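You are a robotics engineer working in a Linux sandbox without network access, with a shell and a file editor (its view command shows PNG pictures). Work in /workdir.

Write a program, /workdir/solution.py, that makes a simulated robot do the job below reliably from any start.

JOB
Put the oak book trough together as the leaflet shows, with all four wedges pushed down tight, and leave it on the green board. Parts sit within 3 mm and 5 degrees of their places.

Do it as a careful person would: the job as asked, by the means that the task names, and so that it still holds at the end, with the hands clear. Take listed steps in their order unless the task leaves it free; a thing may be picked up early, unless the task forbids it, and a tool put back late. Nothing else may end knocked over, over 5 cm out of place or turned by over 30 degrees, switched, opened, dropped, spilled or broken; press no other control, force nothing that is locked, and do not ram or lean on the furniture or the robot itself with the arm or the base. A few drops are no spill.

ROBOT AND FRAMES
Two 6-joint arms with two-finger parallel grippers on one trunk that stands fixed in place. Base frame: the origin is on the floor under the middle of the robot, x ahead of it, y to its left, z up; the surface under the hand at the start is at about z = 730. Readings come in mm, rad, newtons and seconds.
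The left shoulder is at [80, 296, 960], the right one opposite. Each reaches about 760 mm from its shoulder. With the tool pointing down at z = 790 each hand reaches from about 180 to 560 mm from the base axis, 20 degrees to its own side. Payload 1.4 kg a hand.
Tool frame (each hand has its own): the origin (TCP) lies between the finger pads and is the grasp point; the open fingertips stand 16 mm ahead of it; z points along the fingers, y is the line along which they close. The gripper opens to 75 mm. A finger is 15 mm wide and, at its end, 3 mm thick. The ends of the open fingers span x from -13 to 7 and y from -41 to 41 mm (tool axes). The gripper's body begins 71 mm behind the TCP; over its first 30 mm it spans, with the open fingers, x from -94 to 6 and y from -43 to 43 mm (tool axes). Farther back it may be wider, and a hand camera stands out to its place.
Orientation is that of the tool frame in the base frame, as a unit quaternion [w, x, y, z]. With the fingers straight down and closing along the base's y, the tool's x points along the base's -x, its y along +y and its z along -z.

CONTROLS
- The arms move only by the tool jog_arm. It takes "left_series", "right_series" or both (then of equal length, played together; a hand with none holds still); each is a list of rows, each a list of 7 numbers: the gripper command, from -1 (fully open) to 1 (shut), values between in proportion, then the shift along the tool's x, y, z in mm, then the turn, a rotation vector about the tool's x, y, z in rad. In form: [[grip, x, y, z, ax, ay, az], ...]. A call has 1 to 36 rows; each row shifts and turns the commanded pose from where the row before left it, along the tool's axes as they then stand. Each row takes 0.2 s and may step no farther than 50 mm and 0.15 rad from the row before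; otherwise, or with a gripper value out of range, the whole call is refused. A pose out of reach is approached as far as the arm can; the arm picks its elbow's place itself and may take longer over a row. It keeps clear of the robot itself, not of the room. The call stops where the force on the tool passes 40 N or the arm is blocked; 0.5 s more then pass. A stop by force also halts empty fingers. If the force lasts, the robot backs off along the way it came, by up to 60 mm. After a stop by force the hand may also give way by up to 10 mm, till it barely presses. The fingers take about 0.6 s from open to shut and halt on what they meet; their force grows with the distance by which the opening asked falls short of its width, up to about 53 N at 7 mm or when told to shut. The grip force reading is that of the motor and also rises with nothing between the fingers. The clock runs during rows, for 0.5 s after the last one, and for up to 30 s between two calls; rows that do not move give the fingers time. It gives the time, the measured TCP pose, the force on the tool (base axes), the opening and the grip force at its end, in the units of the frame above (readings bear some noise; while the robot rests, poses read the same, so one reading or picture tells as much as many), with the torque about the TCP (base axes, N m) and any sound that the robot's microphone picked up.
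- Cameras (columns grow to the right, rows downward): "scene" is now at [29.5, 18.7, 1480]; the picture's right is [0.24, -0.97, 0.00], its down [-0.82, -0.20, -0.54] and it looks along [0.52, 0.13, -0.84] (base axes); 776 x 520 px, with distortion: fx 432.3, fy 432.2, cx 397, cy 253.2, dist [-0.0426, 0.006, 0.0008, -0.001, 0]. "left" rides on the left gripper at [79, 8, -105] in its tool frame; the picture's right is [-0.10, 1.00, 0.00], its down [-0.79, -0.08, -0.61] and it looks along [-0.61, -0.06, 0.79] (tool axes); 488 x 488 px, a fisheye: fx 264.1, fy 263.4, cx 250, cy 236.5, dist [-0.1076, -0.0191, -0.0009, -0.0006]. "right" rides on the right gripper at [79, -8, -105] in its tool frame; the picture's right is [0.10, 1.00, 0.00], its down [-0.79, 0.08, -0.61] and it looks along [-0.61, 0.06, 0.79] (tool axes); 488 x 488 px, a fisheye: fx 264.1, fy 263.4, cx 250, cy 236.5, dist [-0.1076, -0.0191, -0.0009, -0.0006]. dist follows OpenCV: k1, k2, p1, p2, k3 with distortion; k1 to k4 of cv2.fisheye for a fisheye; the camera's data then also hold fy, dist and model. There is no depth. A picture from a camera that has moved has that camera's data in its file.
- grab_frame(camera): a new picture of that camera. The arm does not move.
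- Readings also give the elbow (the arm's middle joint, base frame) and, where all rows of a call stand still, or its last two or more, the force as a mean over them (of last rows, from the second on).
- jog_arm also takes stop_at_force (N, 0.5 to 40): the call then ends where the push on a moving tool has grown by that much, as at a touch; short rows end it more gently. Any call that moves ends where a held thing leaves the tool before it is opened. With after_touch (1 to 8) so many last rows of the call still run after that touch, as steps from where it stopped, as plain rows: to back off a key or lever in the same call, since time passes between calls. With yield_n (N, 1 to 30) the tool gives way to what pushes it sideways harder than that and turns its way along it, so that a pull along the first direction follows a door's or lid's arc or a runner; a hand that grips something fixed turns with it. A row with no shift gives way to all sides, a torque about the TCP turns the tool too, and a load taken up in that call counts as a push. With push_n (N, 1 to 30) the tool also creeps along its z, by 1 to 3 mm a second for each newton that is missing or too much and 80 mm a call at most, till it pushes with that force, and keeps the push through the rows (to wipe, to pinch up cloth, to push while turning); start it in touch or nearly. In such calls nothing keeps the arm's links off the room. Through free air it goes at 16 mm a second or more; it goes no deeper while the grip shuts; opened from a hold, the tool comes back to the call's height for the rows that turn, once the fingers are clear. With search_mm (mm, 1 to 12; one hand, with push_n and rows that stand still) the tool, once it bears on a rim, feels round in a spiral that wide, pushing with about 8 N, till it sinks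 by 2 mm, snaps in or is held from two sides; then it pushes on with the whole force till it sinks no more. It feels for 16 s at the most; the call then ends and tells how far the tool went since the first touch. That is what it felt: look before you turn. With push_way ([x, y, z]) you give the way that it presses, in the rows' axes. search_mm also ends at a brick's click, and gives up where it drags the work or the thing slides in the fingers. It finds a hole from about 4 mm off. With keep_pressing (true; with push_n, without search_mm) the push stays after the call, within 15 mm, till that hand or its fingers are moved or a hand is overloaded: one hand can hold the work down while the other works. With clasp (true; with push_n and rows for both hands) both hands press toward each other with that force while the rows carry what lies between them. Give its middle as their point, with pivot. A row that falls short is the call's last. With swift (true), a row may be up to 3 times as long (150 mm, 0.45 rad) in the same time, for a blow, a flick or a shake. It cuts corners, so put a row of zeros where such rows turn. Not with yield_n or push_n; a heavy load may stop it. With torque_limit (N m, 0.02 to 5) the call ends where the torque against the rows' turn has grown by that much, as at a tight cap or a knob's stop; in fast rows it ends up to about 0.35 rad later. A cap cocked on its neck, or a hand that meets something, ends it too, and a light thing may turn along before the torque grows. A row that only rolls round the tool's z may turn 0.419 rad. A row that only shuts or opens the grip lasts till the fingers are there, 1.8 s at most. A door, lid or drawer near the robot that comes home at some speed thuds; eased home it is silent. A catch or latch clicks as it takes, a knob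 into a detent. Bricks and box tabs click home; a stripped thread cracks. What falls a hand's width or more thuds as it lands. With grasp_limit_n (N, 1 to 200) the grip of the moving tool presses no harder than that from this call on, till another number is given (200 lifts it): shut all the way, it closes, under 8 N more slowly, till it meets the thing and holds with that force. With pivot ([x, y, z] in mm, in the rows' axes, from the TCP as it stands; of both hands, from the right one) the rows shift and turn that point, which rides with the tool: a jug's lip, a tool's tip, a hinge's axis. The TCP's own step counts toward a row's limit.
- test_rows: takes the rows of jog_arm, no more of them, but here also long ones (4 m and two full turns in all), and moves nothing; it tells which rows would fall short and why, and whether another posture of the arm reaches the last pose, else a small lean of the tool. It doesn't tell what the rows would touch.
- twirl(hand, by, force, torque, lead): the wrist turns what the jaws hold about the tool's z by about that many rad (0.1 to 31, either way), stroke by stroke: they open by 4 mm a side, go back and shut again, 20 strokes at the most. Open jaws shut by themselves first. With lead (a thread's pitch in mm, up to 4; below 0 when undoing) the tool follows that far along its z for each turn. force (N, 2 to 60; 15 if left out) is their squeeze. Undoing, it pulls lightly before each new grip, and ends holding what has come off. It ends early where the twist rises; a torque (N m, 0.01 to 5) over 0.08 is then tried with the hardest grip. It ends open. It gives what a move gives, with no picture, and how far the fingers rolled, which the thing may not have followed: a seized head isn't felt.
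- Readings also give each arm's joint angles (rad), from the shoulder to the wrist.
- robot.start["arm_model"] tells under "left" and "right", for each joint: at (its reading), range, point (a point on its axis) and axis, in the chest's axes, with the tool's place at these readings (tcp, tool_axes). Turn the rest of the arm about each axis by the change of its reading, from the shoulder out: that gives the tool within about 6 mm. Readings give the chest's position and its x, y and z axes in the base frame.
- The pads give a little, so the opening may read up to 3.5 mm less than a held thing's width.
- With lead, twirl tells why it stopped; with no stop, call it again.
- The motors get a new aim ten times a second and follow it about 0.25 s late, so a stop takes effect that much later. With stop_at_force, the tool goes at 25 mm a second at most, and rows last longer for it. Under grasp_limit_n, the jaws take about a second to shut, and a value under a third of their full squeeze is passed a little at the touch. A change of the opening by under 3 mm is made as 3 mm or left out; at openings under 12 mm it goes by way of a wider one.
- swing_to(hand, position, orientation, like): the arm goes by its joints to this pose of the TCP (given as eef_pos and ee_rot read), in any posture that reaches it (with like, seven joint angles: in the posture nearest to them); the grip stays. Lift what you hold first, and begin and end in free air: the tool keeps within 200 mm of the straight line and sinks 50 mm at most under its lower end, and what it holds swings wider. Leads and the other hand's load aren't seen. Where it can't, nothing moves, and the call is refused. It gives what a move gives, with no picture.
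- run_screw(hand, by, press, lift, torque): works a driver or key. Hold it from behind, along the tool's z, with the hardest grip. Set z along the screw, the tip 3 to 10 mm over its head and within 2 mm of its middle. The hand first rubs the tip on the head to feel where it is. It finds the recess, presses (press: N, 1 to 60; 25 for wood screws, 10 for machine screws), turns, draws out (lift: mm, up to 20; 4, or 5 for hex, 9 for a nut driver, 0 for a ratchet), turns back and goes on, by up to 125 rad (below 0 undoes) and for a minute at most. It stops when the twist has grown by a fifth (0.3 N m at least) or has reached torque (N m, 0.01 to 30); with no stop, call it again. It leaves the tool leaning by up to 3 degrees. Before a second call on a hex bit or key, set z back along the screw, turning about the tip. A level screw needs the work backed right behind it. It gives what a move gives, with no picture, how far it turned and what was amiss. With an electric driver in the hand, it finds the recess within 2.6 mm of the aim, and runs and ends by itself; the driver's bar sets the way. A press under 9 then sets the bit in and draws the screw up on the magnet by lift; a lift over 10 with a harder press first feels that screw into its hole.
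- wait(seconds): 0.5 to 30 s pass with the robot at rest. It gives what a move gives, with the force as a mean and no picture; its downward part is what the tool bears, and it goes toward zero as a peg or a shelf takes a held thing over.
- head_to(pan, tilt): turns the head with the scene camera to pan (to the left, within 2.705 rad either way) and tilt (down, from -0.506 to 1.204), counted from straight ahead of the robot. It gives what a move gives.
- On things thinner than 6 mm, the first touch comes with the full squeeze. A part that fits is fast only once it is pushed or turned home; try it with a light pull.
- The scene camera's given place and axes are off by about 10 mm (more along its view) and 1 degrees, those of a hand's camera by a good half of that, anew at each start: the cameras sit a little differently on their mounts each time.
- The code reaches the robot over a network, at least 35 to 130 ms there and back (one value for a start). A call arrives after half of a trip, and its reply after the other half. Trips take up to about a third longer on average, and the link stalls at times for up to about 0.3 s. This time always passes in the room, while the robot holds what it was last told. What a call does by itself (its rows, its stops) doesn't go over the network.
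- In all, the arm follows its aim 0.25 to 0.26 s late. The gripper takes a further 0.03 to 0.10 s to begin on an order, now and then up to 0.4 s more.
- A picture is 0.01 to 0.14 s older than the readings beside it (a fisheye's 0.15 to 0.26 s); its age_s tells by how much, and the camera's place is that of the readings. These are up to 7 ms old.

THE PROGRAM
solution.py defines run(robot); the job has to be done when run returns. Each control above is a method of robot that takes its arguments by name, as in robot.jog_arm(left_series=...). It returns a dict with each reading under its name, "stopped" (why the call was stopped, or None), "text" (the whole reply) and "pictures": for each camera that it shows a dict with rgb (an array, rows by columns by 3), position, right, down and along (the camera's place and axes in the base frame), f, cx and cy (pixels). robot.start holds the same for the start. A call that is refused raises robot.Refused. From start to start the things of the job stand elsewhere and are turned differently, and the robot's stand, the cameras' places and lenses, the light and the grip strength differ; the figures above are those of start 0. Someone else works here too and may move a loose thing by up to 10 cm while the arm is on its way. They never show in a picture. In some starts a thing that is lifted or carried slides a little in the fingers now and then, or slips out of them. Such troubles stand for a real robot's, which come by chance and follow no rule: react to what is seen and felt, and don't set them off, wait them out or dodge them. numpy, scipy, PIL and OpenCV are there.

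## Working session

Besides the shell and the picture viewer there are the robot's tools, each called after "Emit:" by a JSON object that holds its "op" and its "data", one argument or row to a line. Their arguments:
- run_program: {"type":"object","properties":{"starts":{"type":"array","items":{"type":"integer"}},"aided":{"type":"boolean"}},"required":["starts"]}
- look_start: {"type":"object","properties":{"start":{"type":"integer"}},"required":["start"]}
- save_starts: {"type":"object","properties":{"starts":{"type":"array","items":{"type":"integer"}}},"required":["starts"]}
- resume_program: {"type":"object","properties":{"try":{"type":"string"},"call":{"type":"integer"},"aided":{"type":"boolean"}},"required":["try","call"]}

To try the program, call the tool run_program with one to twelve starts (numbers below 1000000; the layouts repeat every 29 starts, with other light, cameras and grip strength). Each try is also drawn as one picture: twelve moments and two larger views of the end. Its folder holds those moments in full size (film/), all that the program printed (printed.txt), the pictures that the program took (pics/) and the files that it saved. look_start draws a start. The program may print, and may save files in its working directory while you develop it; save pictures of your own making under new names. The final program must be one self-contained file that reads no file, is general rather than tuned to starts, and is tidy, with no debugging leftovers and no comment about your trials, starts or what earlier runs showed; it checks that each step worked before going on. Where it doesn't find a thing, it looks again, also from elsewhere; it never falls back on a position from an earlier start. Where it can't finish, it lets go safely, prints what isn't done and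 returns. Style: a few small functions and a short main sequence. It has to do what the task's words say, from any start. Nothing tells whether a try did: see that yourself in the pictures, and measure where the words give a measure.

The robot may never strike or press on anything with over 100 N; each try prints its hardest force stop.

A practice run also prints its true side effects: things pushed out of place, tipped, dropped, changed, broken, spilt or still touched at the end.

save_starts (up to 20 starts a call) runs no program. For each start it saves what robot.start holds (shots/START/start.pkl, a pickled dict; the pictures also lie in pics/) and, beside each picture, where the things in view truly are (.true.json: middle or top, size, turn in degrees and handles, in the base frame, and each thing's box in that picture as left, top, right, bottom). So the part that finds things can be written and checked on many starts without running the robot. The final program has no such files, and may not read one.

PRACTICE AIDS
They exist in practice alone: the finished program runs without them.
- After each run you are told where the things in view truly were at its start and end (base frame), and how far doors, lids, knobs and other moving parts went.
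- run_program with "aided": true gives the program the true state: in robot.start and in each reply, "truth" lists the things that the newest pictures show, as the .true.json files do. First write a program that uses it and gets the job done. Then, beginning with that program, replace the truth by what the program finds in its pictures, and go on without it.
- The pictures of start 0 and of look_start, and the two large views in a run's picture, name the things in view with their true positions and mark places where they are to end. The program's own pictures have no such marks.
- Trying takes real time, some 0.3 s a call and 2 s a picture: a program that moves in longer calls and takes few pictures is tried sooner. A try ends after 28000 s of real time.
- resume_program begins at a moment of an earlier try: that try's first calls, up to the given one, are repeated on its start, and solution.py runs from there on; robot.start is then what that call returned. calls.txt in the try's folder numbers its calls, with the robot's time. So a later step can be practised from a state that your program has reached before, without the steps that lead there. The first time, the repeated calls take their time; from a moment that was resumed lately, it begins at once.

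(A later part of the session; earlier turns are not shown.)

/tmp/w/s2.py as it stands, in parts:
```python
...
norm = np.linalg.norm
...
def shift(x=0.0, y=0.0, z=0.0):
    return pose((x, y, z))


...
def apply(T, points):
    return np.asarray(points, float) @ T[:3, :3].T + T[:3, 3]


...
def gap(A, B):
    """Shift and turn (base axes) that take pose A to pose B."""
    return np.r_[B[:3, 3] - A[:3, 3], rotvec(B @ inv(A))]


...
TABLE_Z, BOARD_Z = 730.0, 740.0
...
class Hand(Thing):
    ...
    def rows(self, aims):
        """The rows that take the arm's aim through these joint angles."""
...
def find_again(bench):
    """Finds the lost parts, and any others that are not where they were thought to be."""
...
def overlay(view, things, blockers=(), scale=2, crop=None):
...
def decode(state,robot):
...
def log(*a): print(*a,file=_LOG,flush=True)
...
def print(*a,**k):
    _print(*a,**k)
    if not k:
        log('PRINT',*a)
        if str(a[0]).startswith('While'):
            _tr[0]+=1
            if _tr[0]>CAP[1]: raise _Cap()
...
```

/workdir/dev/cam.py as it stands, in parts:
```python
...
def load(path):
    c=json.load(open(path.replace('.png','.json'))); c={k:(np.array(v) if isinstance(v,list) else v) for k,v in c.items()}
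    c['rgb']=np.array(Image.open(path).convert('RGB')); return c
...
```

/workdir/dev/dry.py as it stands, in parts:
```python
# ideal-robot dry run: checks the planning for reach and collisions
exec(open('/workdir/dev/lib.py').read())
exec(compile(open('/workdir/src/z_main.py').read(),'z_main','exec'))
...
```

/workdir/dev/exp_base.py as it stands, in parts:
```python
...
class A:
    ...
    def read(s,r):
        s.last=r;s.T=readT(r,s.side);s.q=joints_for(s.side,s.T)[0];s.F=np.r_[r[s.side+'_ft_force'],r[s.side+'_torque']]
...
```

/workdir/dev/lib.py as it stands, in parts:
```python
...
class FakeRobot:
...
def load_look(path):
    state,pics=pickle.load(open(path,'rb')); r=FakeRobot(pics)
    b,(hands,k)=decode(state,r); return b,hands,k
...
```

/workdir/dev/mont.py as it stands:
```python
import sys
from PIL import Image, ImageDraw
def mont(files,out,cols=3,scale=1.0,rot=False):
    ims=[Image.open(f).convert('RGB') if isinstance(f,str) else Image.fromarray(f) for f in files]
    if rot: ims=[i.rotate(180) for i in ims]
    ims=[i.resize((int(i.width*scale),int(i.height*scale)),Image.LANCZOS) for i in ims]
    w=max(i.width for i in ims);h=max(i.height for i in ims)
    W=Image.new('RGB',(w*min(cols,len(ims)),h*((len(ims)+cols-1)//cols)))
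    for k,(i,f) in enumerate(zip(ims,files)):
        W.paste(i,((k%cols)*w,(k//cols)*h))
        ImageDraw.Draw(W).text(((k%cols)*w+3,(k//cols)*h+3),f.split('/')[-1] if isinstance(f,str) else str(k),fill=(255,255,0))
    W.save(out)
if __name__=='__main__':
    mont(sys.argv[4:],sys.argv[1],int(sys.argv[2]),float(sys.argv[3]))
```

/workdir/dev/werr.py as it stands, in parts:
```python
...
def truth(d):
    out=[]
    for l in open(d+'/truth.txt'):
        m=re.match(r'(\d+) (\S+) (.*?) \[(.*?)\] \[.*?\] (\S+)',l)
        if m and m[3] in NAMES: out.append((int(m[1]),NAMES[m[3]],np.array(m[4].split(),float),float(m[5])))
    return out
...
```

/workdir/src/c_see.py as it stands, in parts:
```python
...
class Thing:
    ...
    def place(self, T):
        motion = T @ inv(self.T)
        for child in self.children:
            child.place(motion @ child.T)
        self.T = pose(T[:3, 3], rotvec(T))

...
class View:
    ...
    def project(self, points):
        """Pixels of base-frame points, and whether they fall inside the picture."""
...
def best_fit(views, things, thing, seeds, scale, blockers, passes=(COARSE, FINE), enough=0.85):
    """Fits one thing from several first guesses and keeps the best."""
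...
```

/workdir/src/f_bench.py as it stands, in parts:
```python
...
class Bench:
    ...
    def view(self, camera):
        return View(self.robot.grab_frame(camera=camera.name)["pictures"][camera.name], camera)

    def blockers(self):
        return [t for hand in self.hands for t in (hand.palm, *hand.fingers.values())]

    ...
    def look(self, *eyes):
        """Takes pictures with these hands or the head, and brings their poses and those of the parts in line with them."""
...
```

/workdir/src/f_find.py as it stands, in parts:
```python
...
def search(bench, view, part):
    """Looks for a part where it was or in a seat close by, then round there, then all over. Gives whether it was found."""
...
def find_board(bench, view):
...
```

```bash
cd /workdir/src; cat j_wedge.py z_main.py; cat ../dev/build.py; cat ../dev/inject.py; cat /tmp/cap.py; cat /tmp/t34.py
```

```text
# ---------------------------------------------------------------- wedges


def wedge_poses(T, kind, side):
    """The tool poses that it takes to wedge a bar that lies at pose T."""
    tight = T @ slot_of(kind, side) @ HEAD_GRASP[side]
    return [T @ slot_of(kind, side, -30) @ shift(y=25 * side) @ HEAD_GRASP[side], tight, tight @ shift(z=-65)]


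def move_block(bench, T):
    fetch(bench, bench.right, bench.block)
    put_down(bench, bench.right, T)


def draw_wedge(bench):
    """The right hand draws the nearest wedge from the block; it first turns the block its way where it has to."""
    right, block = bench.right, bench.block
    wedges = sorted((w for w in bench.wedges if bench.host(w) is block), key=lambda w: w.at[0])
    holds = [LOW_GRASP if side > 0 else HEAD_GRASP[side] for side in (1, -1) for bar in bench.bars if not bench.wedge_in(bar, side)]

    def ratings(T):
        for wedge, grasp in zip(wedges, holds):
            P = T @ inv(block.T) @ wedge.T @ grasp
            yield from ease(bench, right, [P, P @ shift(z=-65), shift(z=40) @ P], 22, block.family())
    if min(ratings(block.T)) < 0.5:
        fetch(bench, right, block)
        if bench.block_home is None:
            bench.block_home = flat(block.T)
        place, _ = choose(spots(bench, block, (-8, -16, -24, -35, 0)),
                          lambda T: itertools.chain(ratings(T), ease(bench, right, [carry_to(right, T) @ shift(z=-back) for back in (0, 33)], 68)))
        move_block(bench, place)
    take(bench, right, wedges[0], holds[0])
    del bench.joints[wedges[0]]
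    lift(bench, right, 40)


def lay_by(bench, bar):
    """The left hand lays the work down where it can get at the bar's left slot."""
    left, end = bench.left, bench.ends[0]

    def ratings(T):
        return ease(bench, left, wedge_poses(T @ inv(end.T) @ bar.T, bar.name, 1), 22, end.lineage()[-1].family())
    if left.load is end or min(ratings(end.T)) < 0.2:
        fetch(bench, left, end)
        place, _ = choose(spots(bench, end, (0, 10, 20)), lambda T: itertools.chain(
            (1.5 * r for r in ratings(resting(bench, end, T))), ease(bench, left, [carry_to(left, resting(bench, end, T))])))
        put_down(bench, left, place)


def hand_over(bench, giver, taker):
    """The taker gets the wedge by its head, from whichever side the giver leaves free."""
    wedge, grasp = giver.load, HEAD_GRASP[taker.sign]
    holds = [spin(Z, turn) @ inv(wedge.T) @ giver.T for turn in (0, 180)]
    turns = [spin(Z, yaw) @ spin(axis, lean) for lean in (0, 35, -35, 70, -70) for axis in (X, Y)[not lean:] for yaw in (0, 20, -20, 50, -50, 90, -90)]
    places = [(bench.board.T @ shift(x, y, z) @ turn, hold) for turn in turns for z in (70, 110, 160)
              for hold in holds if hold[:3, 2] @ grasp[:3, 2] < 0.4
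              for x in (-40, 0, -80, 40, -130) for y in (-100, -60, -140, -20, -180, 20, 60, -220)]

    def ratings(option):
        T, hold = option
        yield from ease(bench, giver, [T @ hold, T @ hold @ shift(z=-45)])
        yield from ease(bench, taker, [T @ grasp, T @ grasp @ shift(z=-65)], 22, [wedge])
    best, rating = choose(places, ratings)
    if rating < 0:
        raise Trouble("the wedge cannot be handed over as it is held", wedge)
    place, hold = best
    wedge.place(giver.T @ inv(hold))
    make_way(bench, taker, place @ hold)
    travel(bench, giver, place @ hold)
    bench.look(giver)
    check_hold(giver)
    take(bench, taker, wedge, grasp)
    taker.standing = False
    release(bench, giver)


def pick_up(bench, hand, wedge):
    """The hand takes a loose wedge by its head if that stands on its tip within reach; else the other hand fetches it."""
    head = HEAD_GRASP[hand.sign]
    grasp, rating = best_grasp(bench, hand, wedge, wedge.T, [head, spin(Z, 180) @ head])
    if wedge.T[2, 2] > 0.7 and rating > 0.2:
        wedge.place(wedge.T @ grasp @ inv(head))
        take(bench, hand, wedge, head)
    else:
        hand = hand.other
        fetch(bench, hand, wedge)
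    lift(bench, hand, 40)


def supply_wedge(bench, hand, bar):
    """Gets a wedge into the hand, held by its head: one that is already loose, else one from the block."""
    if hand.load in bench.wedges and off_by(hand, hand.load.T @ HEAD_GRASP[hand.sign]) > 15:
        set_aside(bench, hand)
    loose = [w for w in bench.wedges if w not in bench.joints]
    if not loose:
        draw_wedge(bench)
    if hand is bench.left and hand.load not in bench.wedges:
        lay_by(bench, bar)
    if not any(h.load in bench.wedges for h in bench.hands):
        pick_up(bench, hand, loose[0])
    if hand.load not in bench.wedges:
        hand_over(bench, hand.other, hand)


def in_slot(bench, bar, side, depth):
    """The pose of a wedge that is so far down the bar's slot on that side."""
    return bar.T @ slot_of(bar.name, side, depth, ENTRY - sunk(bar, bench.ends[side < 0], side))


def start_wedge(bench, hand, bar):
    """Starts the wedge that the hand holds into the bar's slot on its side."""
    side, target = hand.sign, functools.partial(in_slot, bench, bar, hand.sign)
    make_way(bench, hand.other, carry_to(hand, target(-20)))
    travel(bench, hand, carry_to(hand, target(-30) @ shift(y=25 * side)))
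    hand.firm = False
    bench.look(hand)
    check_hold(hand)
    hand.firm = True  # against the dark slot the wedge shows badly, so this last free view of it has to do
    hand.glide(carry_to(hand, target(-10) @ shift(y=4 * side)), 6)
    if not any(feed(bench, [hand], target, (0, 0, 0), aside * (0.8, side)) for aside in ASIDES):
        hand.glide(carry_to(hand, target(-25)), 5)
        raise Trouble("the wedge does not enter")
    bench.joints[hand.load] = bar, slot_of(bar.name, side)


def drive(bench, hand, bar):
    """Leads the held wedge down the outer side of its slot, then pushes it tight, a little toward the trough so as not to tip that."""
    wedge, side, hand.firm = hand.load, hand.sign, True
    for k, newtons in enumerate((9, 14, 18, 14, 18)):
        axes = flat(bar.T)[:3, :3]
        if bench.height(wedge) > 8:
            if k:
                hand.glide(shift(z=4) @ hand.T)
            brace([hand], wedge.at, axes @ (0, 0.8 * side, -1.5))
            depths = np.arange(TIGHT, TIGHT - bench.height(wedge), -3)[::-1]
            hand.follow([hand.joints(carry_to(hand, in_slot(bench, bar, side, depth)))[0] for depth in depths])
            let_up([hand])
        push([hand], apply(wedge.T, (0, 0, 58)), newtons * axes @ (0, -0.14 * side, -1))
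        bench.look(hand)
        check_hold(hand)
        if k and bench.height(wedge) < 1:
            break
    if bench.height(wedge) > 3:
        raise Trouble("the wedge does not go down")


def fasten(bench, hand, bar):
    """Wedges the bar tight on the hand's side."""
    wedge = bench.wedge_in(bar, hand.sign)
    if wedge:
        if hand.load:
            set_aside(bench, hand)
        take(bench, hand, wedge, HEAD_GRASP[hand.sign])
    else:
        supply_wedge(bench, hand, bar)
        start_wedge(bench, hand, bar)
    drive(bench, hand, bar)
    bench.tight.append(hand.load)
    release(bench, hand)


# ---------------------------------------------------------------- the job


def open_steps(bench):
    """What is still to do, in the leaflet's order: words, function and arguments."""
    (left, right), (shelf, rail), right_end = bench.hands, bench.bars, bench.ends[1]
    order = [(shelf, None), (shelf, left), (rail, None), (rail, left), (right_end, None), (shelf, right), (rail, right)]
    if right_end in bench.joints:  # the left wedges work loose while the bars hang on them, so they get a second push
        order.sort(key=lambda step: step[1] is left)
    for part, hand in order:
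        wedged = bench.wedge_in(part, 1) if part in bench.bars else any(bench.wedge_in(bar, -1) for bar in bench.bars)
        if hand and bench.wedge_in(part, hand.sign) not in bench.tight:
            yield f"wedging the {part.name} on the {hand.side}", fasten, hand, part
        elif not hand and (part not in bench.joints or (shortfall(bench, part) > 4 and not wedged)):
            yield f"putting the {part.name} on", join, part
    home = bench.block_home
    if home is not None and (norm(bench.block.at - home[:3, 3]) > 25 or abs(heading(inv(home) @ bench.block.T)) > 18):
        yield "putting the wedge block back", move_block, home


def get_clear(bench, hand, keep=False):
    """Takes a hand away from the work. It keeps what it holds only if told to, and only in free air."""
    part = hand.load
    let_up(bench.hands)
    if has_dropped(hand):
        hand.load = None
        bench.lost.append(part)
        if part not in bench.joints:
            part.place(shift(z=BOARD_Z - corners_of(bench, part, part.T)[:, 2].min()) @ part.T)
        bench.relink()
    if hand.load in bench.joints:
        release(bench, hand)
    elif hand.load and (hand.standing or not keep):
        set_aside(bench, hand)
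    elif not hand.load and clearance(bench, hand, hand.T) < 25:
        hand.set_opening(hand.opening + 14)
        hand.glide(hand.T @ shift(z=-40))
    park(bench, hand)


def recover(bench, afresh):
    """Clears the view and finds again what is not where it was thought to be."""
    for hand in sorted(bench.hands, key=lambda h: bool(h.load) and not has_dropped(h)):
        get_clear(bench, hand, keep=not afresh and hand.load in bench.wedges and hand.load not in bench.lost)
    find_again(bench)


def assemble(bench):
    """Does the open steps one after the other, and takes stock after any trouble."""
    tries, troubled = collections.Counter(), False
    while steps := list(open_steps(bench)):
        words, step, *arguments = steps[0]
        tries[words] += 1
        if tries[words] > 8:
            raise Trouble(f"{words} fails again and again")
        try:
            if troubled:
                recover(bench, tries[words] > 3)
                troubled = False
                tries[words] -= 1
            else:
                step(bench, *arguments)
        except Trouble as trouble:
            print(f"While {words}: {trouble}")
            bench.lost += [trouble.part] * bool(trouble.part)
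            troubled = True


def run(robot):
    bench = Bench(robot)
    try:
        survey(bench)
        assemble(bench)
    except (Trouble, robot.Refused) as trouble:
        print("Stopped:", trouble)
    for hand in (bench.right, bench.left):
        try:
            get_clear(bench, hand)
        except (Trouble, robot.Refused):
            hand.set_opening(75)
    print("Not done: " + "; ".join(words) if (words := [s[0] for s in open_steps(bench)]) else "The trough is together and wedged.")
import sys,glob,base64
# build.py [test.py [checkpoint.pkl]] ; no args: the clean final program
src=''.join(open(f).read() for f in sorted(glob.glob('/workdir/src/[a-z]_*.py')))
if len(sys.argv)>1:
    src+='\n'+open('/workdir/dev/dbg.py').read()+open('/workdir/dev/hooks.py').read()
    if len(sys.argv)>2: src+='\nBLOB=%r\n'%base64.b64encode(open(sys.argv[2],'rb').read())
    src+=open(sys.argv[1]).read()
open('/workdir/solution.py','w').write(src); compile(src,'solution.py','exec')
# ======== DEV: injected mishaps. PLAN: {'move':[names], 'drop':[(kind, side, nth, fraction)], 'stop': checkpoint}
import os, re
def _seed(robot):
    m=re.search(r'start(\d+)',os.getcwd()); log('cwd',os.getcwd())
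    return int(m.group(1)) if m else None
PLAN={'move':[],'drop':[],'stop':99}; _rng=[None]; _seen=collections.Counter()
_cn=come_near
def come_near(b,h,p,g):
    root=p.lineage()[-1]; key=root.name+(h.side if root.name=='end' else '')
    if key in PLAN['move'] and root in b.parts:
        PLAN['move'].remove(key); T0=root.T
        for _ in range(200):
            a=_rng[0].uniform(0,6.3); d=_rng[0].uniform(50,100)*np.array([np.cos(a),np.sin(a),0])
            root.place(moved(T0,np.r_[d,0,0,_rng[0].uniform(-.15,.15)]))
            if min(ease(b,h,[p.T@g@shift(z=-k) for k in(0,65)],opening_for(p,g),root.family()))>0.3: break
        log('INJECT move',key,d)
    _cn(b,h,p,g)
_fo=Hand.follow
def _f(self,path):
    if self.load and sys._getframe(1).f_code.co_name=='travel' and sys._getframe(2).f_code.co_name not in('stand','park','make_way'):
        k=(self.load.name,self.side); _seen[k]+=1
        for d in PLAN['drop']:
            if d[:2]==k and d[2]==_seen[k]:
                n=int(d[3]*(len(path)-1)); g=self.grip
                if n>24: play({self:self.aims(path)[:n-24]}); rows=self.rows(self.aims(path[n-24:])[:28])
                else: rows=self.rows(self.aims(path)[:n+4])
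                for r in rows[-4:]: r[0]=float(1-(self.width+14)/37.5)
                send({self:rows[:36]}); log('INJECT drop',k,show(self.load.T)); self.set_opening(0); self.relax()
                raise Trouble('the arm was stopped: the held thing left the tool')
    _fo(self,path)
Hand.follow=_f
_ck=checkpoint
def checkpoint(b,name):
    _ck(b,name)
    if len(b.tight)>=PLAN['stop']: raise _Cap()
_run2=run
def run(robot):
    n=_seed(robot); h=int(abs(sum(robot.start['left_eef_pos'])+7*sum(robot.start['right_eef_pos']))*10)
    _rng[0]=np.random.default_rng(h); PLAN.update(plan(n if n is not None else h,_rng[0])); log('PLAN',n,h,PLAN)
    _run2(robot)
CAP[:]=[1500,5]
# ======== DEV: injected mishaps. PLAN: {'move':[names], 'drop':[(kind, side, nth, fraction)], 'stop': checkpoint}
import os, re
def _seed(robot):
    m=re.search(r'start(\d+)',os.getcwd()); log('cwd',os.getcwd())
    return int(m.group(1)) if m else None
PLAN={'move':[],'drop':[],'stop':99}; _rng=[None]; _seen=collections.Counter()
_cn=come_near
def come_near(b,h,p,g):
    root=p.lineage()[-1]; key=root.name+(h.side if root.name=='end' else '')
    if key in PLAN['move'] and root in b.parts:
        PLAN['move'].remove(key); T0=root.T
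        for _ in range(200):
            a=_rng[0].uniform(0,6.3); d=_rng[0].uniform(50,100)*np.array([np.cos(a),np.sin(a),0])
            root.place(moved(T0,np.r_[d,0,0,_rng[0].uniform(-.15,.15)]))
            if min(ease(b,h,[p.T@g@shift(z=-k) for k in(0,65)],opening_for(p,g),root.family()))>0.3: break
        log('INJECT move',key,d)
    _cn(b,h,p,g)
_fo=Hand.follow
def _f(self,path):
    if self.load and sys._getframe(1).f_code.co_name=='travel' and sys._getframe(2).f_code.co_name not in('stand','park','make_way'):
        k=(self.load.name,self.side); _seen[k]+=1
        for d in PLAN['drop']:
            if d[:2]==k and d[2]==_seen[k]:
                n=int(d[3]*(len(path)-1)); g=self.grip
                if n>24: play({self:self.aims(path)[:n-24]}); rows=self.rows(self.aims(path[n-24:])[:28])
                else: rows=self.rows(self.aims(path)[:n+4])
                for r in rows[-4:]: r[0]=float(1-(self.width+14)/37.5)
                send({self:rows[:36]}); log('INJECT drop',k,show(self.load.T)); self.set_opening(0); self.relax()
                raise Trouble('the arm was stopped: the held thing left the tool')
    _fo(self,path)
Hand.follow=_f
_ck=checkpoint
def checkpoint(b,name):
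    _ck(b,name)
    if len(b.tight)>=PLAN['stop']: raise _Cap()
_run2=run
def run(robot):
    n=_seed(robot); h=int(abs(sum(robot.start['left_eef_pos'])+7*sum(robot.start['right_eef_pos']))*10)
    _rng[0]=np.random.default_rng(h); PLAN.update(plan(n if n is not None else h,_rng[0])); log('PLAN',n,h,PLAN)
    _run2(robot)
CAP[:]=[750,6]
def plan(n,r):
    drops=[[('wedge','right',1,r.uniform(0.3,1))],[('wedge','left',1,r.uniform(0,0.7))],[('wedge','right',1,r.uniform(0,0.3))],[('wedge','left',1,r.uniform(0.7,1))]]
    return {'move':[['shelf'],['endleft'],['block']][n%3],'drop':drops[n//3%4],'stop':1}
```

```bash
cd /workdir; cat dev/lib.py; cat dev/hooks.py; cat /tmp/ed1.py; ls runs | tail -30; nproc
```

```text
import glob, pickle, sys, json, time
sys.path.insert(0,'/workdir/dev')
from mont import mont
for _f in sorted(glob.glob('/workdir/src/[a-y]_*.py'))+['/workdir/dev/dbg.py','/workdir/dev/calib.py']:
    exec(compile(open(_f).read(),_f,'exec'))
def truth_things(tr):
    out=[]
    for t in tr:
        k={'green board':'board','trough shelf':'shelf','trough rail':'rail','trough end':'end','dark wedge':'wedge','wedge block':'block'}.get(t['name'])
        if k:
            c=np.array(t.get('centre',t.get('top')),float); c[2]={'board':740,'shelf':749,'rail':762,'end':740,'wedge':745,'block':740}[k]
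            out.append(Thing(k,pose(c,[0,0,np.radians(t['yaw']+90)]),SHAPES[k]))
    return out
class FakeRobot:
    def __init__(s,pics): s.pics={n:{**p,'rgb':cv2.imdecode(p['rgb'],1)} for n,p in pics}
    def grab_frame(s,camera): return {'pictures':s.pics}
def load_look(path):
    state,pics=pickle.load(open(path,'rb')); r=FakeRobot(pics)
    b,(hands,k)=decode(state,r); return b,hands,k
def draw(b,hands,out='/tmp/a.png',scale=2,crop=None):
    ims=[overlay(b.view(getattr(h,'camera',h)),[b.board]+b.parts,b.blockers(),scale)[::-1,::-1] for h in hands]
    if crop: ims=[im[crop[1]*scale:crop[3]*scale,crop[0]*scale:crop[2]*scale] for im in ims]
    mont([np.ascontiguousarray(i) for i in ims],out,2)


# ======== DEV HOOKS
import sys, pickle, time as _time, base64 as _b64
_count=[0]; CAP=[1150,4]
class _Cap(Exception): pass
_look=Bench.look; _view=Bench.view; _views=[]
def _v(self,camera):
    r=self.robot.grab_frame(camera=camera.name); v=View(r["pictures"][camera.name],camera); _views.append(v)
    tr=r.get('truth') or []
    for t in (tr['things'] if isinstance(tr,dict) else tr):
        k=t['name']; c=np.array(t.get('centre',t.get('top')),float); old=_TR.setdefault(k,[])
        if not any(norm(c-o)<0.6 for o in old[-12:]):
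            old.append(c); print(_count[0],_now(self),k,c,t.get('size'),t.get('yaw'),file=_TL,flush=True)
    if camera.name=='scene' and sys._getframe(1).f_code.co_name not in('look','<listcomp>'): pickle.dump((encode(self,([],{})),[('scene',{**v.lens,'rgb':cv2.imencode('.png',v.lens['rgb'])[1]})]),open('s%03d.pkl'%_count[0],'wb'))
    return v
_TR={}; _TL=open('truth.txt','w')
Bench.view=_v
_LOG=open('log.txt','w')
def log(*a): print(*a,file=_LOG,flush=True)
def _dump(self,tag=''):
    for v in _views:
        im=overlay(v,[self.board]+self.parts,self.blockers(),2)
        if v.fisheye: im=im[::-1,::-1]
        cv2.imwrite('v%03d_%s.jpg'%(_count[0],v.camera.name),im[:,:,::-1],[1,85])
    _views.clear(); _count[0]+=1
def _now(b): return max(h.reply['time_s'] for h in b.hands)
def _l(self,*hands,**k):
    if _now(self)>CAP[0]: log('CAP'); raise _Cap()
    b={h:h.T for h in (*self.hands,self.head)}; state=encode(self,(hands,k)); t=_time.process_time(); s=_look(self,*hands,**k)
    pickle.dump((state,[(v.camera.name,{**v.lens,'rgb':cv2.imencode('.png',v.lens['rgb'])[1]}) for v in _views]),open('k%03d.pkl'%_count[0],'wb'))
    log('  look',_count[0],'t=%.0f'%_now(self),'(%.1fs)'%(_time.process_time()-t),'%.2f'%s,*[h.name[0]+str((gap(b[h],h.T)*[1,1,1,57,57,57]).round(1)) for h in hands],' '.join('%s%.2f/%d'%(p.name[0],p.found,p.in_view) for p in self.parts if p.in_view>10))
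    _dump(self); return s
Bench.look=_l
def checkpoint(bench,name):
    bench.robot.wait(seconds=0.51)
    pickle.dump(encode(bench),open('cp_%s.pkl'%name,'wb'))
    log('checkpoint',name,'t=',_now(bench))
def restore(robot,blob):
    return decode(pickle.loads(_b64.b64decode(blob)),robot)[0]
_upd=Hand.update; _JL=open('joints.txt','w')
def _u(self,reply):
    _upd(self,reply); s=self.side
    print(s,reply['time_s'],*joints_for(s,self.aim)[0].round(5),*self.q.round(5),*reply[s+'_ft_force'],*reply[s+'_torque'],self.opening,reply[s+'_finger_force'],file=_JL,flush=True)
    if 'text' in reply and any(w in reply['text'] for w in ('sound','click','thud','heard')): log('  SOUND',reply['time_s'],[l for l in reply['text'].split('\n') if any(w in l for w in ('sound','click','thud','heard'))])
Hand.update=_u
def _wrap(name):
    f=globals()[name]
    def g(*a,**k):
        log(name,*[x.name if isinstance(x,Thing) else x for x in a if isinstance(x,(Thing,int,float,str))]); return f(*a,**k)
    globals()[name]=g
for _n in ('take','lift','release','put_down','join','hand_over','lay_by','set_wedge','recover','park','fasten','draw_wedge','drive','start_wedge','level','start_end','set_aside','find_again','search','supply_wedge','move_block','bring_together','press_home'):
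    if _n in globals(): _wrap(_n)
_feed=feed
def feed(b,hs,t,n,aside,slide=None):
    log('feed',hs[0].load.name,aside,n,'' if slide is None else 'second'); r=_feed(b,hs,t,n,aside,slide); log('  FED',hs[0].load.name,r); return r
_brace=brace
def brace(hs,p,f): log('    brace',f); _brace(hs,p,f)
_push=push
def push(hs,p,f,sway=0):
    h=hs[0]; a=apply(inv(h.T),p); b=apply(inv(hs[-1].T),p); _push(hs,p,f,sway); R=h.load.T[:3,:3].T
    log('    push %.1f'%norm(f),'moved',R@(apply(h.T,a)-p),R@(apply(hs[-1].T,b)-p) if len(hs)>1 else '')
_choose=choose
def choose(o,r):
    t=_time.process_time(); x=_choose(o,r)
    if sys._getframe(2).f_code.co_name=='ratings' or (sys._getframe(1).f_code.co_name=='travel' and x[1]>0.9): return x
    log('  choose',sys._getframe(1).f_code.co_name,show(x[0]) if isinstance(x[0],np.ndarray) and x[0].shape==(4,4) else '','%.2f (%.1fs)'%(x[1],_time.process_time()-t)); return x
_misfit=misfit
def misfit(*a):
    m=_misfit(*a)
    if sys._getframe(1).f_code.co_name=='miss_at': log('    misfit',sys._getframe(1).f_locals['depth'],m)
    return m
def _state(b):
    o=[]
    for bar in b.bars:
        if bar in b.joints:
            o.append('%s L%.1f %s'%(bar.name[0],ENTRY-sunk(bar,b.ends[0],1),misfit(bar,b.ends[0].T@seat_of(bar.name),(0,-TIP,0))[[0,2]].round(1)))
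            if b.ends[1] in b.joints or b.right.load is b.ends[1]: o.append('R%.1f'%(ENTRY-sunk(bar,b.ends[1],-1)))
    o+=['w%s%+d %.1f'%(bar.name[0],s,b.height(w)) for bar in b.bars for s in(1,-1) if (w:=b.wedge_in(bar,s))]
    return 'tilt %.1f '%np.degrees(b.ends[0].T[2,1])+' '.join(o)
_l0=Bench.look
def _l2(self,*e):
    s=_l0(self,*e)
    if self.shelf in self.joints and sys._getframe(1).f_code.co_name in('press_home','drive','release','level','start_wedge','come_near','miss_at'): log('      ',_state(self))
    return s
Bench.look=_l2
_gauge=gauge
def gauge(b,w):
    _gauge(b,w); log('    gauge %.1f'%b.height(w),'%.2f/%d'%(w.found,w.in_view))
_search=search
def search(b,v,p):
    r=_search(b,v,p); log('    found',r,'%.2f'%p.found,show(p.T)); return r
_print=print; _tr=[0]
def print(*a,**k):
    _print(*a,**k)
    if not k:
        log('PRINT',*a)
        if str(a[0]).startswith('While'):
            _tr[0]+=1
            if _tr[0]>CAP[1]: raise _Cap()
def _cp(name):
    f=globals()[name]
    def g(b,*a):
        f(b,*a); _cp.n+=1; checkpoint(b,str(_cp.n))
    globals()[name]=g
_cp.n=0; _cp('join'); _cp('fasten')
_run=run
def run(robot):
    try: _run(robot)
    except _Cap: _print('cap')
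_settle=Hand.settle
def _st(self,T,within,point=None,axes=np.eye(3),tries=8):
    t=self.reply['time_s']; tip=apply(inv(self.T),self.at if point is None else point); _settle(self,T,within,point,axes,tries)
    if sys._getframe(1).f_code.co_name=='aim':
        m=lever(apply(T,tip)-T[:3,3])@gap(T,self.T)
        log('    aim',sys._getframe(1).f_locals['depth'],'%.1f'%within[0],'%.0fs'%(self.reply['time_s']-t),np.r_[axes.T@m[:3],np.degrees(axes.T@m[3:])].round(1))
Hand.settle=_st
import re
def sub(f, a, b, n=1):
    s=open('/workdir/src/'+f).read()
    assert s.count(a)>=1, (f, a)
    assert n==0 or s.count(a)==n, (f, a, s.count(a))
    open('/workdir/src/'+f,'w').write(s.replace(a,b))
def cut(f, start, end, new):
    s=open('/workdir/src/'+f).read()
    i=s.index(start); j=s.index(end,i) if end else len(s)
    open('/workdir/src/'+f,'w').write(s[:i]+new+s[j:])
033_start78
033_start80
033_start81
033_start84
034_start85
034_start86
034_start87
034_start88
034_start89
034_start90
034_start91
034_start92
034_start93
034_start94
034_start95
034_start96
035_start87
036_start87
037_start100
037_start101
037_start102
037_start103
037_start104
037_start105
037_start106
037_start107
037_start108
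037_start97
037_start98
037_start99
2
```

```bash
cd /workdir; cat > /tmp/g7.py <<'E'
exec(open('/workdir/dev/lib.py').read())
import re
bad=0;rows=[]
for f in sorted(glob.glob('/workdir/runs/0[23]*/s000.pkl'))[-70:]:
    try:
        state,pics=pickle.load(open(f,'rb')); r=FakeRobot(pics); b,_=decode(state,r)
    except Exception as e: print(f,'skip',repr(e)[:50]); continue
    v=b.view(b.head.camera)
    ok=find_board(b,v)
    rows.append((round(b.board.found,2),f[14:-9],ok))
for r in sorted(rows)[:10]: print(r)
print(len(rows),np.median([r[0] for r in rows]))
E
python3 /tmp/g7.py
cat > /tmp/g8.py <<'E'
exec(open('/workdir/dev/lib.py').read())
import random; random.seed(1)
fs=glob.glob('/workdir/runs/037*/k*.pkl')+glob.glob('/workdir/runs/034*/k*.pkl'); random.shuffle(fs)
new=likeness
def old(rgb,colour):
    if colour=='green':
        red, green, blue = np.moveaxis(np.log(rgb + 6), -1, 0)
        return 0.5+0.5*np.tanh((green-red-0.07)/0.07)
    return new(rgb,colour)
out=[]
for f in fs[:80]:
    res=[]
    for L in (old,new):
        likeness=L
        b,hands,k=load_look(f); b.look(*hands); res.append((b.board.found,b.board.in_view,hands[0].T))
    out.append((res[1][0]-res[0][0],res[0][0],res[1][0],res[0][1],norm(gap(res[0][2],res[1][2])[:3]),f[14:]))
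for o in sorted(out)[:6]+sorted(out)[-4:]: print(np.round(o[:5],2),o[5])
print(sorted(round(o[4],2) for o in out)[-8:])
E
python3 /tmp/g8.py
```

```text
[ -0.05   0.98   0.93 290.     0.04] 037_start102/k059.pkl
[ -0.04   0.98   0.94 341.     0.02] 037_start100/k063.pkl
[-0.02  0.89  0.87 91.    0.06] 037_start100/k083.pkl
[-0.02  0.98  0.96 94.    0.03] 037_start106/k057.pkl
[ -0.02   0.96   0.94 107.     0.07] 034_start94/k050.pkl
[ -0.02   0.94   0.92 177.     0.02] 034_start96/k030.pkl
[  0.     0.98   0.98 192.     0.05] 037_start105/k142.pkl
[  0.     0.91   0.91 135.     0.03] 037_start100/k086.pkl
[  0.     0.99   1.   260.     0.05] 037_start105/k066.pkl
[  0.01   0.86   0.86 180.     0.05] 037_start97/k072.pkl
[np.float64(0.07), np.float64(0.07), np.float64(0.07), np.float64(0.07), np.float64(0.08), np.float64(0.09), np.float64(0.09), np.float64(0.21)]Traceback (most recent call last):
  File "/tmp/g7.py", line 8, in <module>
    v=b.view(b.head.camera)
             ^^^^^^^^^^^^^
AttributeError: 'Thing' object has no attribute 'camera'
```

```bash
cd /workdir; cat > /tmp/g7.py <<'E'
exec(open('/workdir/dev/lib.py').read())
import re
bad=0;rows=[]
for f in sorted(glob.glob('/workdir/runs/0[23]*/s000.pkl'))[-80:]:
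    try:
        state,pics=pickle.load(open(f,'rb')); r=FakeRobot(pics); b,_=decode(state,r); b.head.camera
    except Exception as e: print(f,'skip',repr(e)[:50]); continue
    v=b.view(b.head.camera)
    ok=find_board(b,v)
    miss=[p.name for p in (*b.bars,*b.ends,b.block) if not search(b,v,p)]
    rows.append((round(b.board.found,2),f[14:-9],ok,miss,round(min(p.found for p in b.parts[:5]),2)))
for r in sorted(rows)[:10]: print(r)
print([r for r in rows if r[3] or r[4]<0.8])
print(len(rows),np.median([r[0] for r in rows]))
E
time python3 /tmp/g7.py 2>&1 | grep -v skip; ls shots | head -50 | tr '\n' ' '
```

```text
Still running in the background as job /tmp/bash_jobs.1000/0742422fcb14 (pid 13557).
```

```bash
cat /tmp/bash_jobs.1000/0742422fcb14/stdout /tmp/bash_jobs.1000/0742422fcb14/stderr; cat /tmp/bash_jobs.1000/0742422fcb14/rc; ps aux | grep python | head
```

```text
(np.float64(0.82), '033_start59', np.True_, [], np.float64(0.93))
(np.float64(0.82), '037_start99', np.True_, [], np.float64(0.98))
(np.float64(0.83), '034_start92', np.True_, [], np.float64(0.98))
(np.float64(0.84), '032_start54', np.True_, [], np.float64(0.96))
(np.float64(0.84), '033_start80', np.True_, [], np.float64(0.91))
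(np.float64(0.84), '034_start88', np.True_, [], np.float64(0.95))
(np.float64(0.85), '029_start49', np.True_, [], np.float64(0.94))
(np.float64(0.85), '029_start51', np.True_, [], np.float64(0.92))
(np.float64(0.85), '030_start51', np.True_, [], np.float64(0.92))
(np.float64(0.86), '029_start41', np.True_, [], np.float64(0.87))
[]
66 0.89
0 1 10 11 12 13 14 15 16 17 18 19 2 20 21 22 23 24 25 26 27 28 29 3 30 31 32 33 34 35 36 37 38 39 4 5 6 7 8 9 
real	10m11.449s
user	16m26.374s
sys	0m12.621s
0
agent    13589  0.0  0.0   4320  2596 ?        S    08:08   0:00 grep python
```

```bash
cd /workdir; cat > /tmp/g6.py <<'E'
import os; os.environ['OMP_NUM_THREADS']='1'; os.environ['OPENBLAS_NUM_THREADS']='1'
exec(open('/workdir/dev/lib.py').read())
import re; ims=[]
for d in sorted(glob.glob('/workdir/runs/03[4-9]_*')+glob.glob('/workdir/runs/04*')):
    fs=sorted(glob.glob(d+'/s[0-9][0-9][0-9].pkl'))[1:3]
    for f in fs:
        state,pics=pickle.load(open(f,'rb')); r=FakeRobot(pics); b,_=decode(state,r)
        loose=[w for w in b.wedges if w not in b.joints and all(h.load is not w for h in b.hands)]
        if not loose: continue
        w=loose[0]; k=int(f[-7:-4]); v=b.view(b.head.camera)
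        tr=[np.array(m.group(2).split(),float) for l in open(d+'/truth.txt') if (m:=re.match(r'(\d+) \S+ dark wedge \[(.*?)\]',l)) and 3<int(m.group(1))<=k]
        w.place(shift(z=BOARD_Z-apply(w.T,w.shape.corners)[:,2].min())@w.T); b.lost=[w]; start=apply(w.T,(0,0,32))
        viewpoints=lambda b: iter([v])
        t=time.time()
        try: find_again(b); ok=True
        except Trouble as e: ok=str(e)
        c=apply(w.T,(0,0,32))
        print(d[-11:],k,ok,'%.2f/%d'%(w.found,w.in_view),c.round(),'up' if w.T[2,2]>.7 else 'flat','err %.0f'%min(norm(c-x) for x in tr),'last',tr[-1],'from %.0f'%norm(start-tr[-1]),'%.1fs'%(time.time()-t),flush=True)
        if min(norm(c-x) for x in tr)>10:
            px=(v.project(np.array([(c+tr[-1])/2]))[0][0]*4).astype(int); im=overlay(v,[w],b.blockers(),4)[px[1]-170:px[1]+170,px[0]-200:px[0]+200].copy(); cv2.putText(im,d[-3:]+' %d'%k,(5,20),0,0.7,(255,255,0),2); ims.append(im)
mont(ims,'/tmp/a.png',4)
E
time timeout 550 python3 /tmp/g6.py
```

```text
034_start85 44 True 0.88/17 [ 330. -204.  772.] up err 20 last [ 314. -215.  772.] from 75 0.3s
034_start85 48 True 0.83/24 [606. 152. 747.] flat err 451 last [ 314. -215.  772.] from 469 0.5s
034_start86 37 True 1.00/12 [ 369. -153.  772.] up err 12 last [ 358. -148.  772.] from 47 0.2s
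034_start86 41 True 1.00/12 [ 369. -153.  772.] up err 12 last [ 358. -148.  772.] from 339 0.3s
034_start88 40 True 1.00/12 [381.  -4. 772.] up err 15 last [369.   6. 772.] from 110 0.3s
034_start88 44 True 0.92/13 [382.  -4. 772.] up err 16 last [369.   6. 772.] from 206 0.4s
034_start89 41 True 0.95/20 [367. -64. 744.] flat err 15 last [371. -78. 747.] from 76 0.3s
034_start89 43 True 0.92/24 [367. -64. 747.] flat err 14 last [371. -78. 747.] from 16 0.2s
034_start90 36 the wedge was not found 0.00/20 [ 348. -184.  772.] up err 71 last [ 371. -251.  777.] from 71 0.5s
034_start90 42 True 0.83/14 [ 367. -262.  778.] up err 11 last [ 494. -270.  777.] from 130 0.4s
034_start91 46 the wedge was not found 0.00/16 [ 389. -218.  772.] up err 103 last [ 370. -319.  774.] from 103 0.3s
034_start92 40 the wedge was not found 0.00/14 [ 363. -219.  772.] up err 92 last [ 251. -404.  734.] from 220 0.3s
034_start92 43 the wedge was not found 0.00/17 [ 350. -180.  772.] up err 125 last [ 251. -404.  734.] from 248 0.9s
034_start93 38 True 1.00/15 [337. 303. 772.] up err 1 last [338. 303. 772.] from 19 0.3s
034_start93 42 True 0.83/18 [650.  20. 747.] flat err 315 last [338. 303. 772.] from 422 0.2s
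034_start94 45 True 0.92/13 [424. 266. 772.] up err 7 last [421. 259. 772.] from 26 0.3s
034_start94 47 the wedge was not found 0.00/12 [466. 298. 744.] flat err 66 last [421. 259. 772.] from 66 0.5s
034_start96 35 True 0.86/14 [ 352. -150.  772.] up err 5 last [ 352. -145.  772.] from 59 0.2s
37_start100 139 True 1.00/20 [ 361. -126.  747.] flat err 8 last [ 362. -134.  747.] from 492 0.4s
37_start103 83 True 1.00/17 [ 402. -160.  747.] flat err 5 last [ 397. -161.  747.] from 8 0.2s
037_start97 139 the wedge was not found 0.00/21 [491. -45. 747.] flat err 9 last [483. -41. 747.] from 9 0.3s
037_start97 140 the wedge was not found 0.00/21 [201. 159. 772.] up err 150 last [483. -41. 747.] from 345 0.3s
real	0m10.021s
user	0m9.767s
sys	0m0.193s
```

View /tmp/a.png

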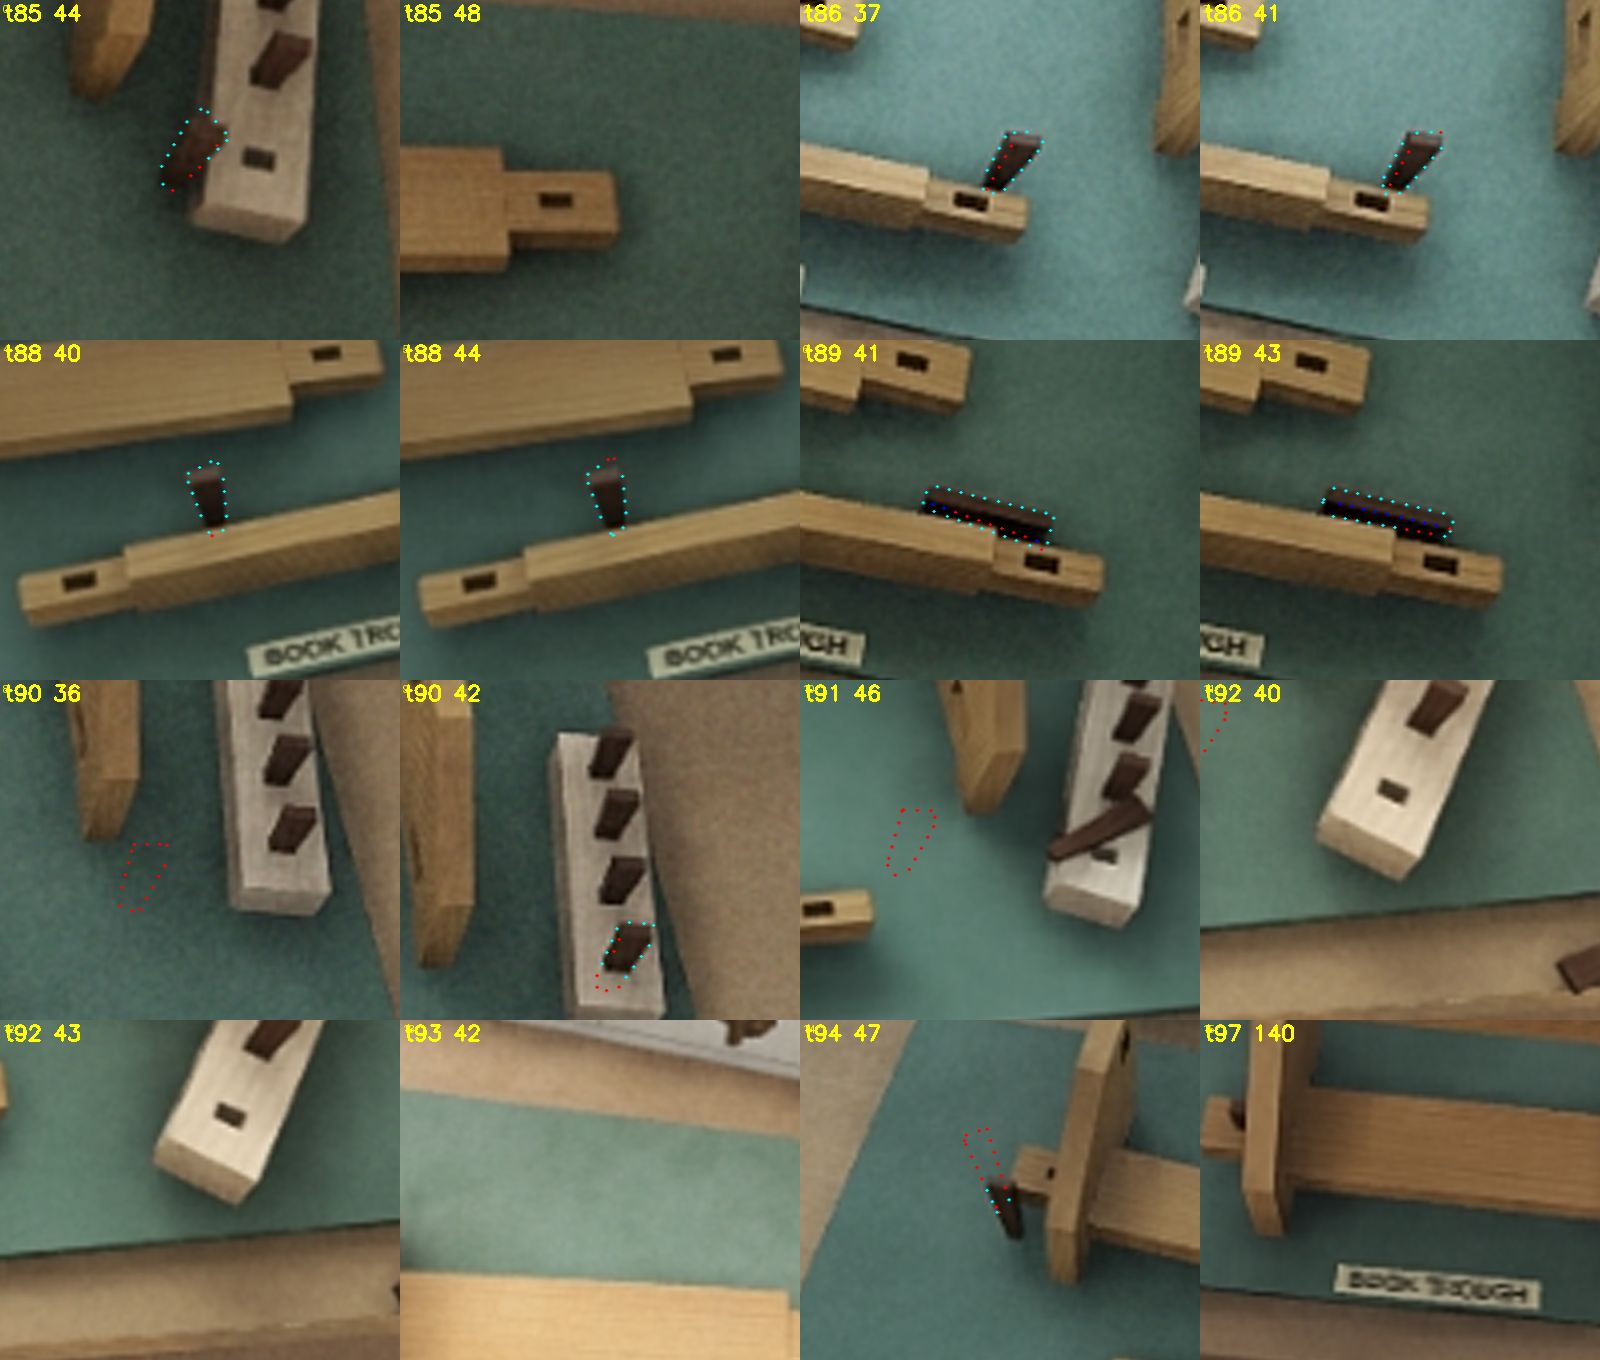

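```bash
cd /workdir; cat > /tmp/g9.py <<'E'
import os; os.environ['OMP_NUM_THREADS']='1'; os.environ['OPENBLAS_NUM_THREADS']='1'
exec(open('/workdir/dev/lib.py').read())
ims=[]
_g=guesses
def guesses(view,part,lie,like,corner,region):
    r=_g(view,part,lie,like,corner,region); G.extend(r); L[:]=[like,corner]; return r
_bf=best_fit
for f,c in (('034_start94/s047',(421,259,772)),('037_start97/s139',(483,-41,747)),('034_start85/s048',(606,152,747)),('034_start93/s042',(650,20,747))):
    G=[];L=[]
    state,pics=pickle.load(open('/workdir/runs/'+f+'.pkl','rb')); r=FakeRobot(pics); b,_=decode(state,r)
    w=[w for w in b.wedges if w not in b.joints and all(h.load is not w for h in b.hands)][0]; v=b.view(b.head.camera)
    w.place(shift(z=BOARD_Z-apply(w.T,w.shape.corners)[:,2].min())@w.T); b.lost=[w]
    viewpoints=lambda b: iter([v])
    try: find_again(b)
    except Trouble as e: print(e)
    T=w.T
    for g in G[:16]:
        s=best_fit([v],[w],w,[g],3,[p for p in b.parts if p is not w],[(6,4,3,2,2)]); 
        if norm(apply(w.T,(0,0,32))-c)<40: print(f,apply(w.T,(0,0,32)).round(),'%.2f %.2f %d'%(w.T[2,2],s,w.in_view))
    w.place(T)
    px=(v.project(np.array([c],float))[0][0]*5).astype(int); ims.append(overlay(v,[w],b.blockers(),5)[px[1]-170:px[1]+170,px[0]-200:px[0]+200].copy())
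    like,corner=L; e=v.camera.at; sh=e+(np.array(c)-e)*(e[2]-740)/(e[2]-c[2]); i,j=((sh-corner)[:2]/2).astype(int)
    ims.append(cv2.cvtColor(cv2.resize((like[i-34:i+34,j-40:j+40][::-1,::-1]*255).astype(np.uint8),(400,340)),cv2.COLOR_GRAY2RGB))
mont(ims,'/tmp/a.png',4)
E
python3 /tmp/g9.py
```

```text
the wedge was not found
034_start94/s047 [425. 269. 772.] 1.00 0.69 13
034_start94/s047 [422. 267. 772.] 1.00 0.77 13
034_start94/s047 [428. 268. 772.] 1.00 0.58 12
034_start94/s047 [427. 268. 772.] 1.00 0.58 12
034_start94/s047 [425. 269. 772.] 1.00 0.69 13
034_start94/s047 [422. 267. 772.] 1.00 0.77 13
034_start94/s047 [428. 268. 772.] 1.00 0.58 12
034_start94/s047 [427. 268. 772.] 1.00 0.58 12
the wedge was not found
034_start85/s048 [568. 144. 744.] 0.00 0.32 25
034_start85/s048 [570. 139. 747.] 0.06 0.48 25
034_start85/s048 [570. 159. 747.] 0.06 0.42 24
```

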